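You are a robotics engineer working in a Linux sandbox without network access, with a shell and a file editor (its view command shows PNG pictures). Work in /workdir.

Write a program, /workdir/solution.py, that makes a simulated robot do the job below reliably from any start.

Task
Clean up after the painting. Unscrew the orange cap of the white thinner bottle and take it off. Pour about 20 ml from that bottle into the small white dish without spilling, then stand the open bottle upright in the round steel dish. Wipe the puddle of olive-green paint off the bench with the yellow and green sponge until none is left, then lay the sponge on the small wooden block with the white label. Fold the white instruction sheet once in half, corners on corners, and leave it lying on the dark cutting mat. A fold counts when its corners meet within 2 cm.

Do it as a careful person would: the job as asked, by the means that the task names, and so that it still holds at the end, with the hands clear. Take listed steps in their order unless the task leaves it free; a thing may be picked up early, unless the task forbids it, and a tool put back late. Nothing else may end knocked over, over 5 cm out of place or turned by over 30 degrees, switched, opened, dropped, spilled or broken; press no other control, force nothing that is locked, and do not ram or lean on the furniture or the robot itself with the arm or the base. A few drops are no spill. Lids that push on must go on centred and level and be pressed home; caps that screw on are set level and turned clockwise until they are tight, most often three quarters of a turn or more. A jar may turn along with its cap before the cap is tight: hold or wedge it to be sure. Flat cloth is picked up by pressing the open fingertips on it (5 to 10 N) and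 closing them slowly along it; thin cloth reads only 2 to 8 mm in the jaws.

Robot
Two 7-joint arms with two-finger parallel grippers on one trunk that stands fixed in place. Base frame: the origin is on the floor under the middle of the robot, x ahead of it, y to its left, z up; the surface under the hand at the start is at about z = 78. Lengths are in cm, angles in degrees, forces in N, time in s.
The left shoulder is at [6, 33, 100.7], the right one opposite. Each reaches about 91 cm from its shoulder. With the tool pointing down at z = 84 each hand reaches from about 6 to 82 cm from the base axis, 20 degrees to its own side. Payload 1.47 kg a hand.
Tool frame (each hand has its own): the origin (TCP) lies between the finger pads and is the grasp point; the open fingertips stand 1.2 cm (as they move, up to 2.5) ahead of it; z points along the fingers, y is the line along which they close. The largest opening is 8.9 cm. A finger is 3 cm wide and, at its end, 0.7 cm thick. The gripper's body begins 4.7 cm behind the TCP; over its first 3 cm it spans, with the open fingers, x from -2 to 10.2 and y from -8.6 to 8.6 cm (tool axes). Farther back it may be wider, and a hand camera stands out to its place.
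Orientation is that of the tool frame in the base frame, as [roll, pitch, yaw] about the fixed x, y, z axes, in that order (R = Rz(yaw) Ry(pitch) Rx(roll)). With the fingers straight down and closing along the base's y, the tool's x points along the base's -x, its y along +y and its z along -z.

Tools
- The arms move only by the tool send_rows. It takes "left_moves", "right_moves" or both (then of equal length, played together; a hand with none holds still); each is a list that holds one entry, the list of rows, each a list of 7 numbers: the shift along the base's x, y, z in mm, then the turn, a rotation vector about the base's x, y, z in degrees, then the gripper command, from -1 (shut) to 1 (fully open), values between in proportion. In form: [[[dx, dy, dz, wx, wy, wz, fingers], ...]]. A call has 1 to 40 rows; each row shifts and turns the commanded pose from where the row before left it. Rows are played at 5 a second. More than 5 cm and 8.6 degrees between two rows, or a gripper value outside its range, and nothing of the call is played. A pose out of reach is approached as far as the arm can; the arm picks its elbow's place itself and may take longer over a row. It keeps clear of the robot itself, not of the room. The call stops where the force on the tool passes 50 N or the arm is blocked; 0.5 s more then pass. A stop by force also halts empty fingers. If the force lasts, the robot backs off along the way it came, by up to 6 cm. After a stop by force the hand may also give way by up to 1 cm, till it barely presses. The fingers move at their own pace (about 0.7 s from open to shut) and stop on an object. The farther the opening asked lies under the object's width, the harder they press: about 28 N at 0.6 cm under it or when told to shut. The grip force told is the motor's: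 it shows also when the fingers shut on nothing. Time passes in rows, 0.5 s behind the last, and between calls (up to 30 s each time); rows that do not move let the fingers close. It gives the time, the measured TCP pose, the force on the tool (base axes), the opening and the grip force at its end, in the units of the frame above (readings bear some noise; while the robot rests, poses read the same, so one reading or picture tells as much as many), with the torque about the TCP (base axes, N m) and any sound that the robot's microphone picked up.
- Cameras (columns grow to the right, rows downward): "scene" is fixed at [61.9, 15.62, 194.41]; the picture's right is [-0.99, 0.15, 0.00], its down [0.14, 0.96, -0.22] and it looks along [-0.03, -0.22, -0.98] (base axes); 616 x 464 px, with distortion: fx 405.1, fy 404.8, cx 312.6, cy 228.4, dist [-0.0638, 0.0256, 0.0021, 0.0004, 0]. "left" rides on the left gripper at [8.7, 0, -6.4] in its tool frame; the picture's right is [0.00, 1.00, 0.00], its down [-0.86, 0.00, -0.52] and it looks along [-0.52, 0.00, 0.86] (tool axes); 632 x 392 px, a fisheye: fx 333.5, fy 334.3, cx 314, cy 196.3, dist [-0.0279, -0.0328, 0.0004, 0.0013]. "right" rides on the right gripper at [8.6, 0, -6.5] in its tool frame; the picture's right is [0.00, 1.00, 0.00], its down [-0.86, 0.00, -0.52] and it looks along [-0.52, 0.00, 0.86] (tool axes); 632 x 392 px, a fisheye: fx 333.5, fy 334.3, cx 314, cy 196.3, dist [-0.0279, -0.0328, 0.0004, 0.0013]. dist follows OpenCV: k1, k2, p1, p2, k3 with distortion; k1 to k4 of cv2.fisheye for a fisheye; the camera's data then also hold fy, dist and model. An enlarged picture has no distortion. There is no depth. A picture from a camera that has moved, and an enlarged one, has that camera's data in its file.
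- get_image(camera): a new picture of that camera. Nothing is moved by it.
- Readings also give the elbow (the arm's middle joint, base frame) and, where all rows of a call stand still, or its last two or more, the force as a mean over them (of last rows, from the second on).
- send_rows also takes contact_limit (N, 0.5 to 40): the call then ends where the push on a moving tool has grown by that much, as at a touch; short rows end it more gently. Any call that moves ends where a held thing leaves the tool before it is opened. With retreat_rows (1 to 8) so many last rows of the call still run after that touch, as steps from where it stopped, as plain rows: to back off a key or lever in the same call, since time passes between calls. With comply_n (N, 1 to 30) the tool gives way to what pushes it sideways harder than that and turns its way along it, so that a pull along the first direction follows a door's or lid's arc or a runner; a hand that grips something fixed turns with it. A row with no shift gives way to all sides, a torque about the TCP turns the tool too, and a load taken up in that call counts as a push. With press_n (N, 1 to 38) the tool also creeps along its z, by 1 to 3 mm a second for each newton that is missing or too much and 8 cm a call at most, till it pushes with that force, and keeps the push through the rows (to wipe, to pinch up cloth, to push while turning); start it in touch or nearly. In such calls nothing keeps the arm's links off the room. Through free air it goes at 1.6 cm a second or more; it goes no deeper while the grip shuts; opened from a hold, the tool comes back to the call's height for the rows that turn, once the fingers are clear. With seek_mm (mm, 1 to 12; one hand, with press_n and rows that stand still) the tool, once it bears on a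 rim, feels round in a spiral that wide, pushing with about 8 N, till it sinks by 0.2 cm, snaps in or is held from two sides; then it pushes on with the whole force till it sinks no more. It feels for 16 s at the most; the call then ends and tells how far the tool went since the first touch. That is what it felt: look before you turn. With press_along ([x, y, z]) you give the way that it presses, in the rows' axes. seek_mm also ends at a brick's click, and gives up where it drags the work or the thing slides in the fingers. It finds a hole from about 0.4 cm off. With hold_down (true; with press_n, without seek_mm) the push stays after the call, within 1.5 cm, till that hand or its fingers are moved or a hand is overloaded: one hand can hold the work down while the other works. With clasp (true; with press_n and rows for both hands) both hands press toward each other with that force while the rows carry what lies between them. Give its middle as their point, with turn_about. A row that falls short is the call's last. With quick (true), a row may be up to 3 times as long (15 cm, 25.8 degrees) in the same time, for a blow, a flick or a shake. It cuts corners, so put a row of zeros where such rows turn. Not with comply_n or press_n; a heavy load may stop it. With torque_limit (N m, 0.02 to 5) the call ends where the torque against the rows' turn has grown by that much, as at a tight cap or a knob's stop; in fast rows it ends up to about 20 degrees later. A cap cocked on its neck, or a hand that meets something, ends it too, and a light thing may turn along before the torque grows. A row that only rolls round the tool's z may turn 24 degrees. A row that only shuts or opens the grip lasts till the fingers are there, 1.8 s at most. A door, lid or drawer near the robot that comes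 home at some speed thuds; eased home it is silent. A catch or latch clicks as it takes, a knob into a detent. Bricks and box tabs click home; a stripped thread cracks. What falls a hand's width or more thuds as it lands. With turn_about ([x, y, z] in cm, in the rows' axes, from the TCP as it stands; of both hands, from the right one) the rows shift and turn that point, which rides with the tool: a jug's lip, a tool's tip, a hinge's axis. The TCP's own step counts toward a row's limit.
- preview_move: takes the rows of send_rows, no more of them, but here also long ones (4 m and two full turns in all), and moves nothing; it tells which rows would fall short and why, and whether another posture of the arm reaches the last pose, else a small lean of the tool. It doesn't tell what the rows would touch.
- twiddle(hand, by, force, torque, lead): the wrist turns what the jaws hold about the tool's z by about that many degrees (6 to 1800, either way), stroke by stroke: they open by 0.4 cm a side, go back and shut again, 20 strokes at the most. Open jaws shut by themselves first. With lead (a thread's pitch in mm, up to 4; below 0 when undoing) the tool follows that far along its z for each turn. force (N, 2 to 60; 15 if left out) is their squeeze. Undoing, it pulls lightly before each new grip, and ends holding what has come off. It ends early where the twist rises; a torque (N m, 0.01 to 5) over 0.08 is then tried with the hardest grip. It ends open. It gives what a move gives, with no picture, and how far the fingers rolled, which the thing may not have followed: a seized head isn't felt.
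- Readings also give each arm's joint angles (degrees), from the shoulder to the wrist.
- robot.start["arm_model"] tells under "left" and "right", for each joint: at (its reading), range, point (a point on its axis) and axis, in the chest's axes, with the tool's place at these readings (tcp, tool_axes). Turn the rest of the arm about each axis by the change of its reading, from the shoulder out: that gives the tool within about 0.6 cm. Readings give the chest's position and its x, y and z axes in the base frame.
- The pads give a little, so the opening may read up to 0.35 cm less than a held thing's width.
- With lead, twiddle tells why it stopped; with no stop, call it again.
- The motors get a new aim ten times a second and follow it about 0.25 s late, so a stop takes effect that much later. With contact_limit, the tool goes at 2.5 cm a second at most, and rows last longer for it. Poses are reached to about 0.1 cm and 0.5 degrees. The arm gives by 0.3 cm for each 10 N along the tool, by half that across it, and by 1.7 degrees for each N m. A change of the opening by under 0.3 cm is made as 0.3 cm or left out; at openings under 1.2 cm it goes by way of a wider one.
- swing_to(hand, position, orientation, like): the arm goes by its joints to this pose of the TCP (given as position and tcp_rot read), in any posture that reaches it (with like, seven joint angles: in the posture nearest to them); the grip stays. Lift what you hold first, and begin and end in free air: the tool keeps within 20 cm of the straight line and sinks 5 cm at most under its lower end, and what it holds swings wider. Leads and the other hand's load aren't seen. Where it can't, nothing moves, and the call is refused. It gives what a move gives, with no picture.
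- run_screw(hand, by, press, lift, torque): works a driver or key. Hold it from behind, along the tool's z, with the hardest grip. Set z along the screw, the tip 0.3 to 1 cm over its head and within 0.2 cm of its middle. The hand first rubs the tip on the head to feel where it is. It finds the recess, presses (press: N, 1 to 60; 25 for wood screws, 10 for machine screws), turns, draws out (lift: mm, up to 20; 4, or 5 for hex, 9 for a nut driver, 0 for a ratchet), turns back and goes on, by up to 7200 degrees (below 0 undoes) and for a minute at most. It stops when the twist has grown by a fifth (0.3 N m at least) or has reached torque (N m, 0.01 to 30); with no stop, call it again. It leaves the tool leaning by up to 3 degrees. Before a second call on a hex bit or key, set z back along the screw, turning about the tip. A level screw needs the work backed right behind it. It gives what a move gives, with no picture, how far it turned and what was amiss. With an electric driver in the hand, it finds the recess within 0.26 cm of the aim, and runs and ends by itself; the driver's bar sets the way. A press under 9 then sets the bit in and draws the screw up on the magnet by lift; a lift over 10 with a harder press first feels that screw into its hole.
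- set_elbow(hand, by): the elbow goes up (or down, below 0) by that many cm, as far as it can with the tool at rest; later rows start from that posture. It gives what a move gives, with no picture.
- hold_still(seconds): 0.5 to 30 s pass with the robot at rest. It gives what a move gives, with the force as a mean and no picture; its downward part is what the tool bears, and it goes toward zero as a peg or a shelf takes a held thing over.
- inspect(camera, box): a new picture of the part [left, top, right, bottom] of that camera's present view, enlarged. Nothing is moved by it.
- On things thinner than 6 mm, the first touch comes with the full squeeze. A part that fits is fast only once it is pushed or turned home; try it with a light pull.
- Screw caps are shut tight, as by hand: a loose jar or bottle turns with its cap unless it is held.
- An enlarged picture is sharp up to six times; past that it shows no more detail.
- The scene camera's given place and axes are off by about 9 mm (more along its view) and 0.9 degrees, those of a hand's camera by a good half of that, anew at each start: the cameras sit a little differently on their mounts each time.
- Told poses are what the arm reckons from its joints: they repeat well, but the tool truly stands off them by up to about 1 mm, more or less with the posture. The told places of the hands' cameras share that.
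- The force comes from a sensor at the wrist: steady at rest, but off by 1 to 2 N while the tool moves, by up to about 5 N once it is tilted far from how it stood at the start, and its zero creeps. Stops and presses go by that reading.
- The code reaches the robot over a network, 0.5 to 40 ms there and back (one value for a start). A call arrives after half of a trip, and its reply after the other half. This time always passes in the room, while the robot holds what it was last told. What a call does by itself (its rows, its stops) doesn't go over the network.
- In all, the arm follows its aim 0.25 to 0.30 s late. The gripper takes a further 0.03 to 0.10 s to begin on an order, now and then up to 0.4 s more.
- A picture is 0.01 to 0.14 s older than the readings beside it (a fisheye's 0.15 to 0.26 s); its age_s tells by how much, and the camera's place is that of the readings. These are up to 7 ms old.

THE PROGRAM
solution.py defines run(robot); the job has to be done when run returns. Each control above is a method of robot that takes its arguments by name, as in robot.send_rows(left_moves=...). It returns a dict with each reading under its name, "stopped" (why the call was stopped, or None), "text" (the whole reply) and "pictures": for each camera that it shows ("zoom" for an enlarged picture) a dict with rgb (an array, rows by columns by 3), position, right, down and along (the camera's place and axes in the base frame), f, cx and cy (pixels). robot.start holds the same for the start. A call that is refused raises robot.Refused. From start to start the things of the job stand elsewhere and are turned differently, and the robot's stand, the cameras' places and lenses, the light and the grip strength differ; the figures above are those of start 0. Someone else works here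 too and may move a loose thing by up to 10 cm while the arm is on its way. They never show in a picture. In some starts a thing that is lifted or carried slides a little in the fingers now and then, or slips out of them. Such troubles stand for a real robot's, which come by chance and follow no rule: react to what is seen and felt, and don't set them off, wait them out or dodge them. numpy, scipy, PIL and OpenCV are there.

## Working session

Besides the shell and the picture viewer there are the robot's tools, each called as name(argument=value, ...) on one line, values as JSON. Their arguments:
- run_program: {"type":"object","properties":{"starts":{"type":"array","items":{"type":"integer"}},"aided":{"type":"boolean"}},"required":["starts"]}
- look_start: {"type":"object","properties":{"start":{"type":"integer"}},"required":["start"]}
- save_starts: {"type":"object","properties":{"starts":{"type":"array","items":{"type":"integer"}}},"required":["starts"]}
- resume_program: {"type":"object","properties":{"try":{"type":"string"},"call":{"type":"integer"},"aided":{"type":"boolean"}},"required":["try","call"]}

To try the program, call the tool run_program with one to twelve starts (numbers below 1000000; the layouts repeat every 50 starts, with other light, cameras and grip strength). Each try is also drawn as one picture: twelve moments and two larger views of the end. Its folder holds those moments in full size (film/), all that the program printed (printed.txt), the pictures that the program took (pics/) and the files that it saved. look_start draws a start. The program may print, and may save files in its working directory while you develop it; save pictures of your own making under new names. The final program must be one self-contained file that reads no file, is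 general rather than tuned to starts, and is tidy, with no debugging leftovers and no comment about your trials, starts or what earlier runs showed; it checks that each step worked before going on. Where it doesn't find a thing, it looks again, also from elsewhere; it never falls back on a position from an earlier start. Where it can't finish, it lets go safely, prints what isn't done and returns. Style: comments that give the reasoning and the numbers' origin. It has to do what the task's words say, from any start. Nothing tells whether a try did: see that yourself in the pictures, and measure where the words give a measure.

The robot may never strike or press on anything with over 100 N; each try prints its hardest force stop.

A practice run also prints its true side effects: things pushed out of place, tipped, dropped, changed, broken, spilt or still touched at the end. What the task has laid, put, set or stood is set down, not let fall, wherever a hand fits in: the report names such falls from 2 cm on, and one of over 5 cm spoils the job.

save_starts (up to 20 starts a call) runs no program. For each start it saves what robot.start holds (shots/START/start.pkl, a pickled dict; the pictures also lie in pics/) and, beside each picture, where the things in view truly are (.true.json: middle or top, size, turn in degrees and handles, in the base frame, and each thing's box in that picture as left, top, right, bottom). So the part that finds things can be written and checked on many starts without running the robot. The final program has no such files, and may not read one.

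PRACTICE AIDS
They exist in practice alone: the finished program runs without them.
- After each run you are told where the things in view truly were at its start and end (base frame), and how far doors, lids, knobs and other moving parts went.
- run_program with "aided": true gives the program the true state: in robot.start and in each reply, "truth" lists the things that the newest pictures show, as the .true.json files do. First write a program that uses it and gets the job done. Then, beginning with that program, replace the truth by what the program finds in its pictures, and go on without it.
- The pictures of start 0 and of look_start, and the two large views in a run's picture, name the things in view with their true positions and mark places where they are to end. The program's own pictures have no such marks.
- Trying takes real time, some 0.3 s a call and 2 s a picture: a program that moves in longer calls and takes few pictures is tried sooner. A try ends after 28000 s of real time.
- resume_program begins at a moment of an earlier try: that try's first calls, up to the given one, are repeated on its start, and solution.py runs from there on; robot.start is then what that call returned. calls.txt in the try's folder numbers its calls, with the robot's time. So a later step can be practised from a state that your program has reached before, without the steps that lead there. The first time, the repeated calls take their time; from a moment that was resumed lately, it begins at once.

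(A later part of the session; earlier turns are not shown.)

View /workdir/tmp/m1.png

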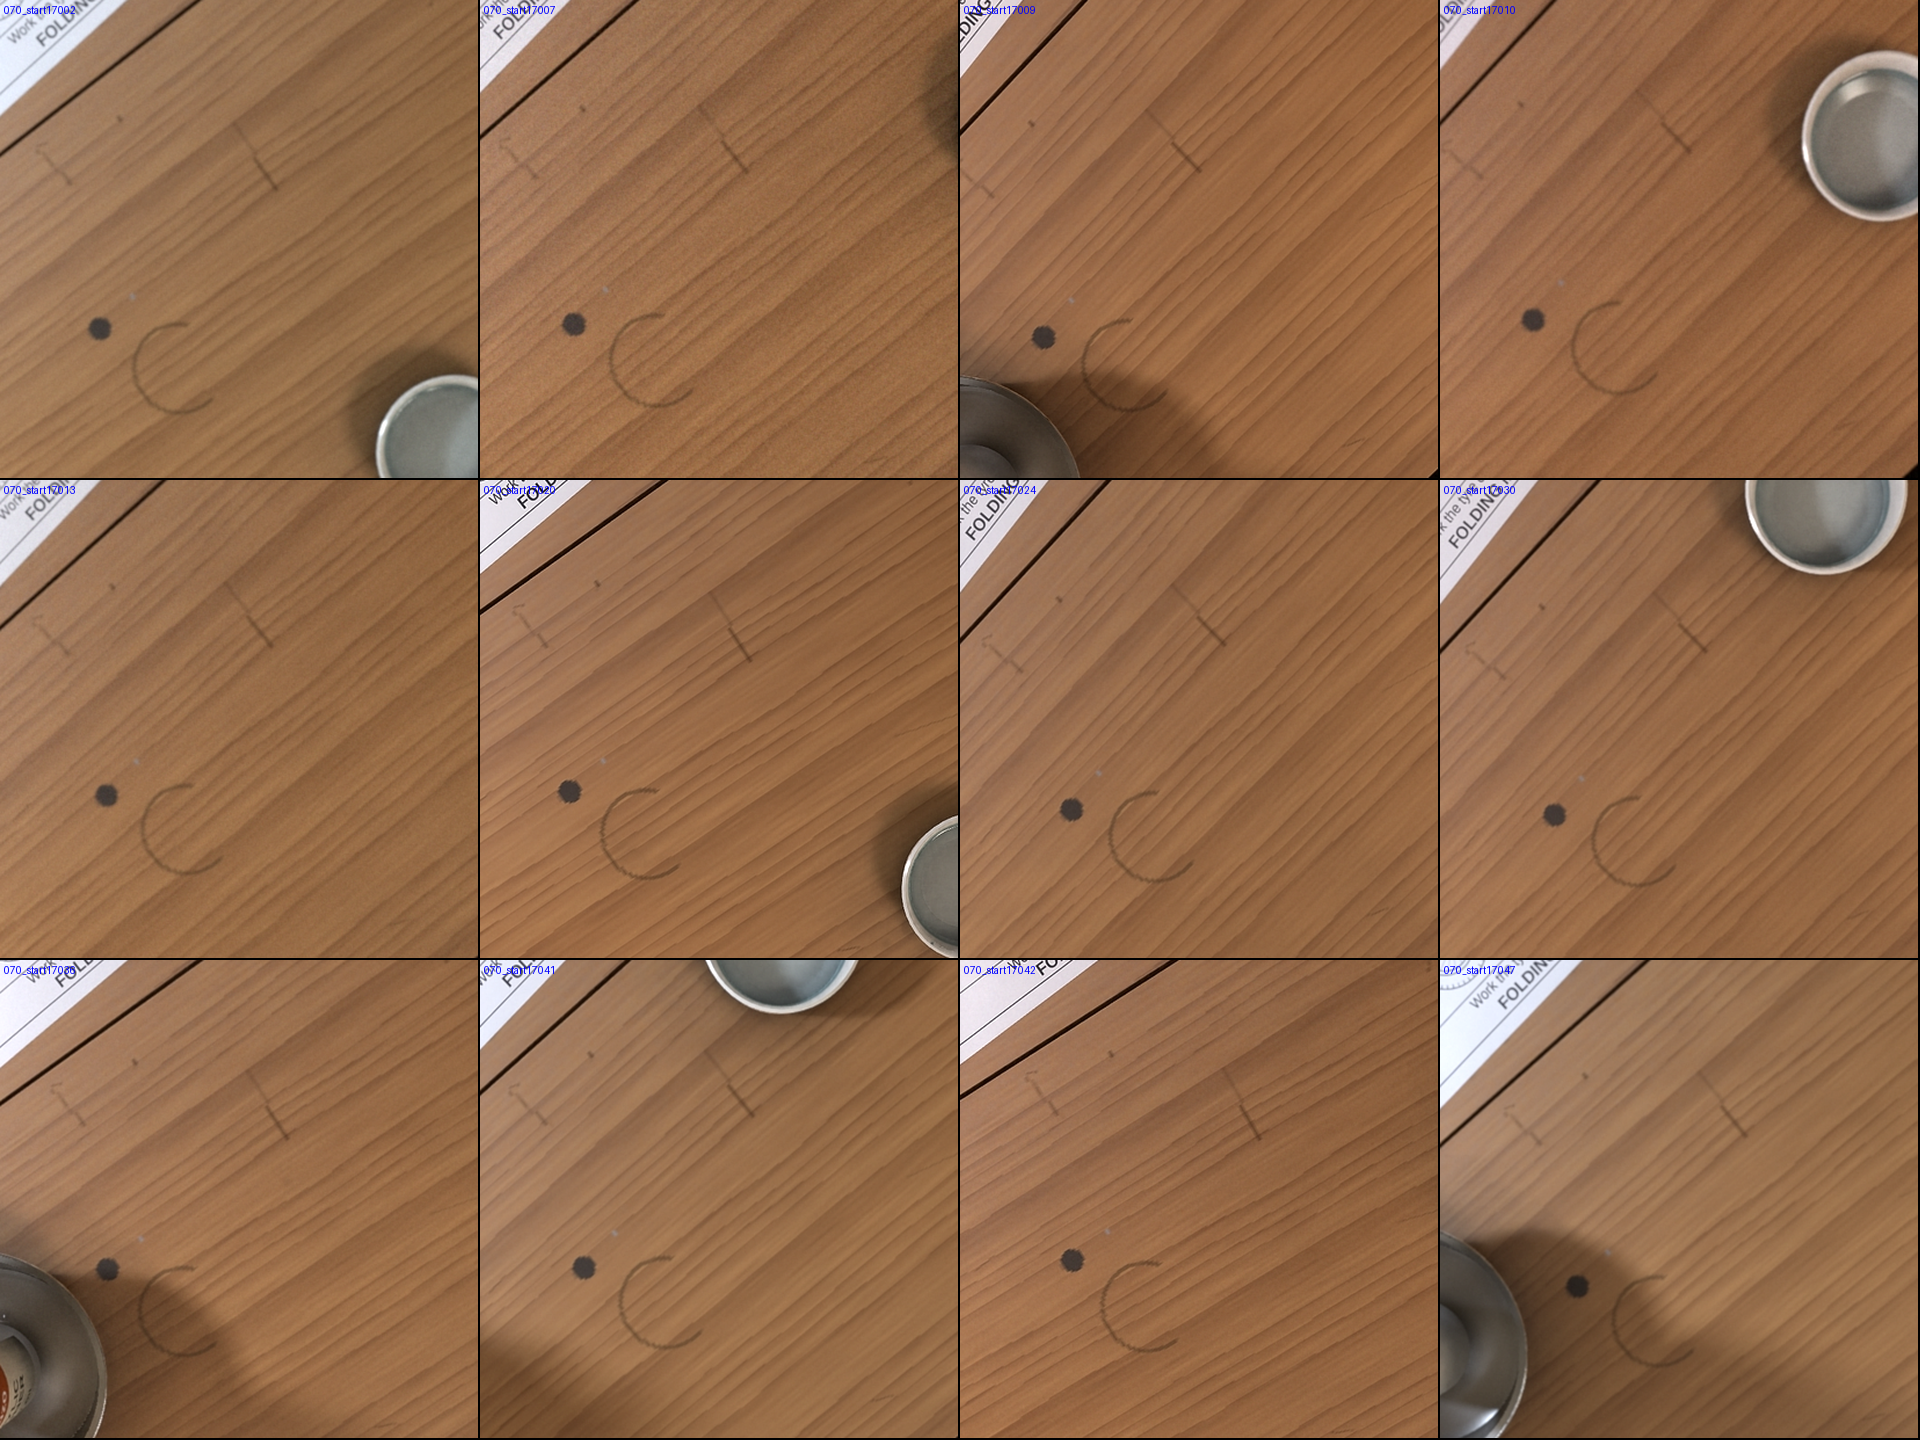

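View /workdir/tmp/m2.png

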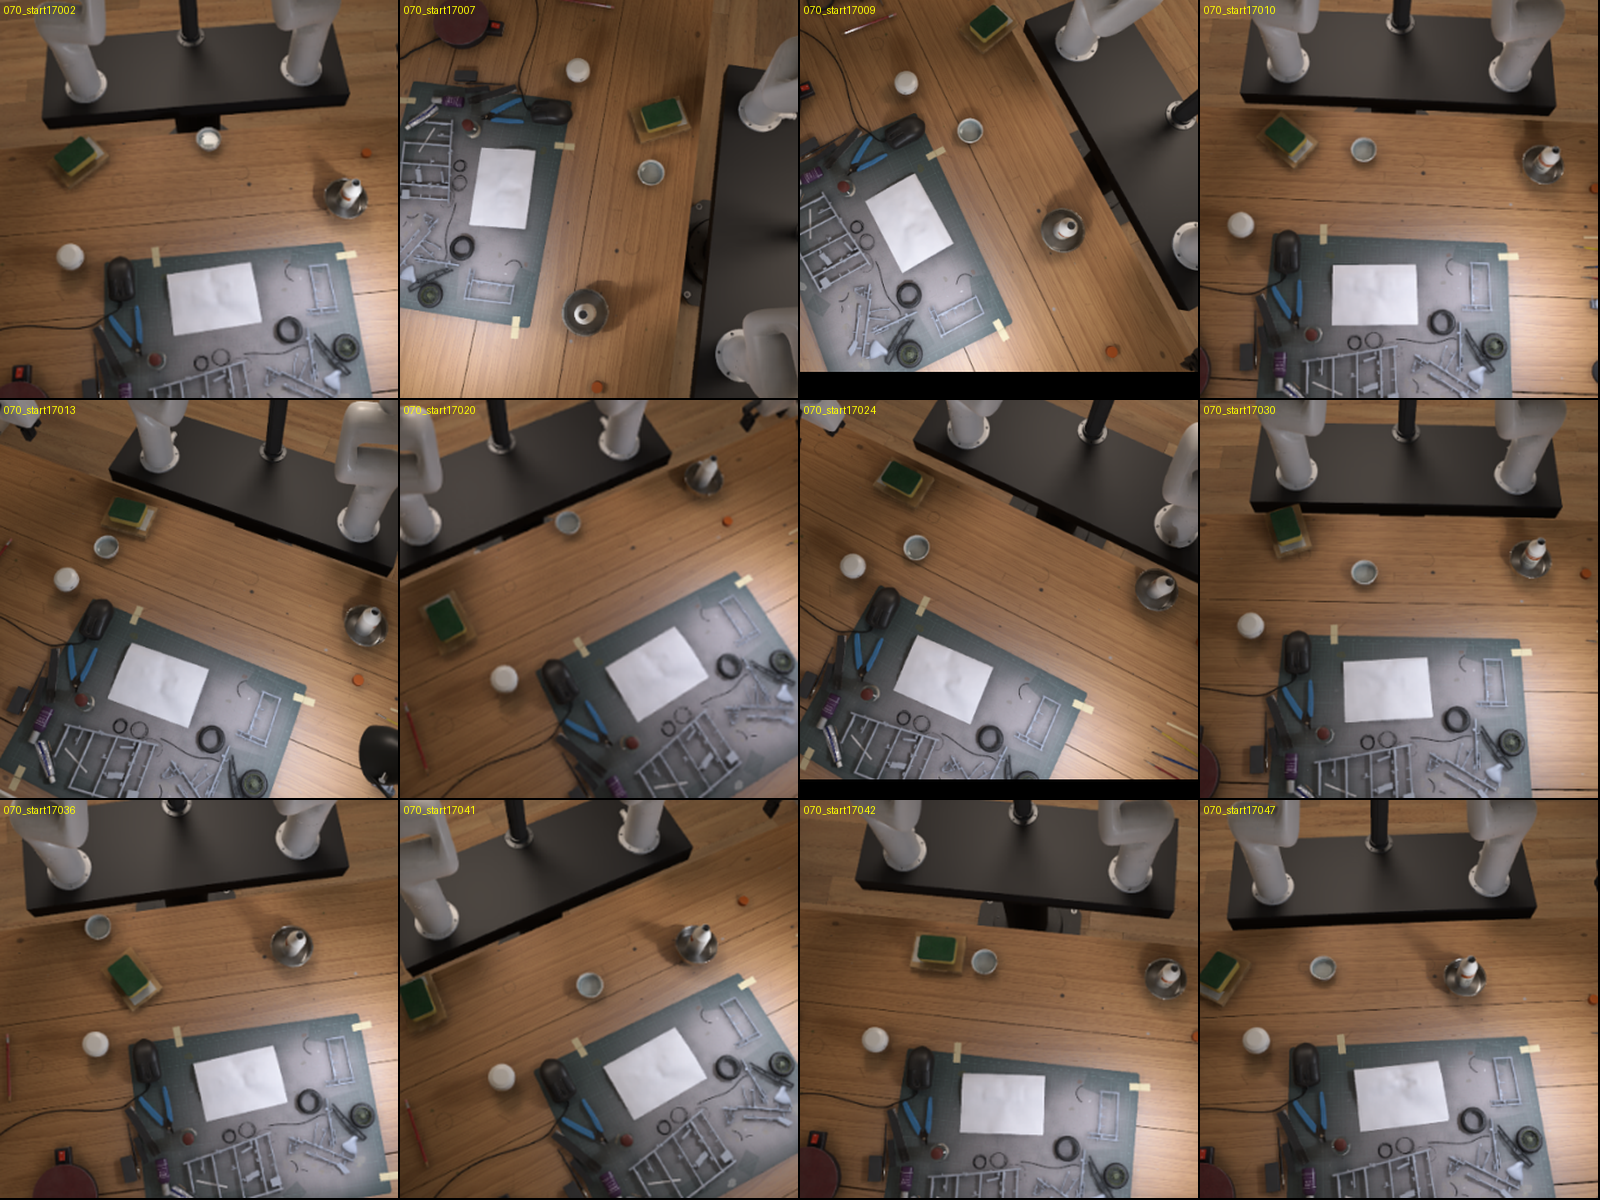

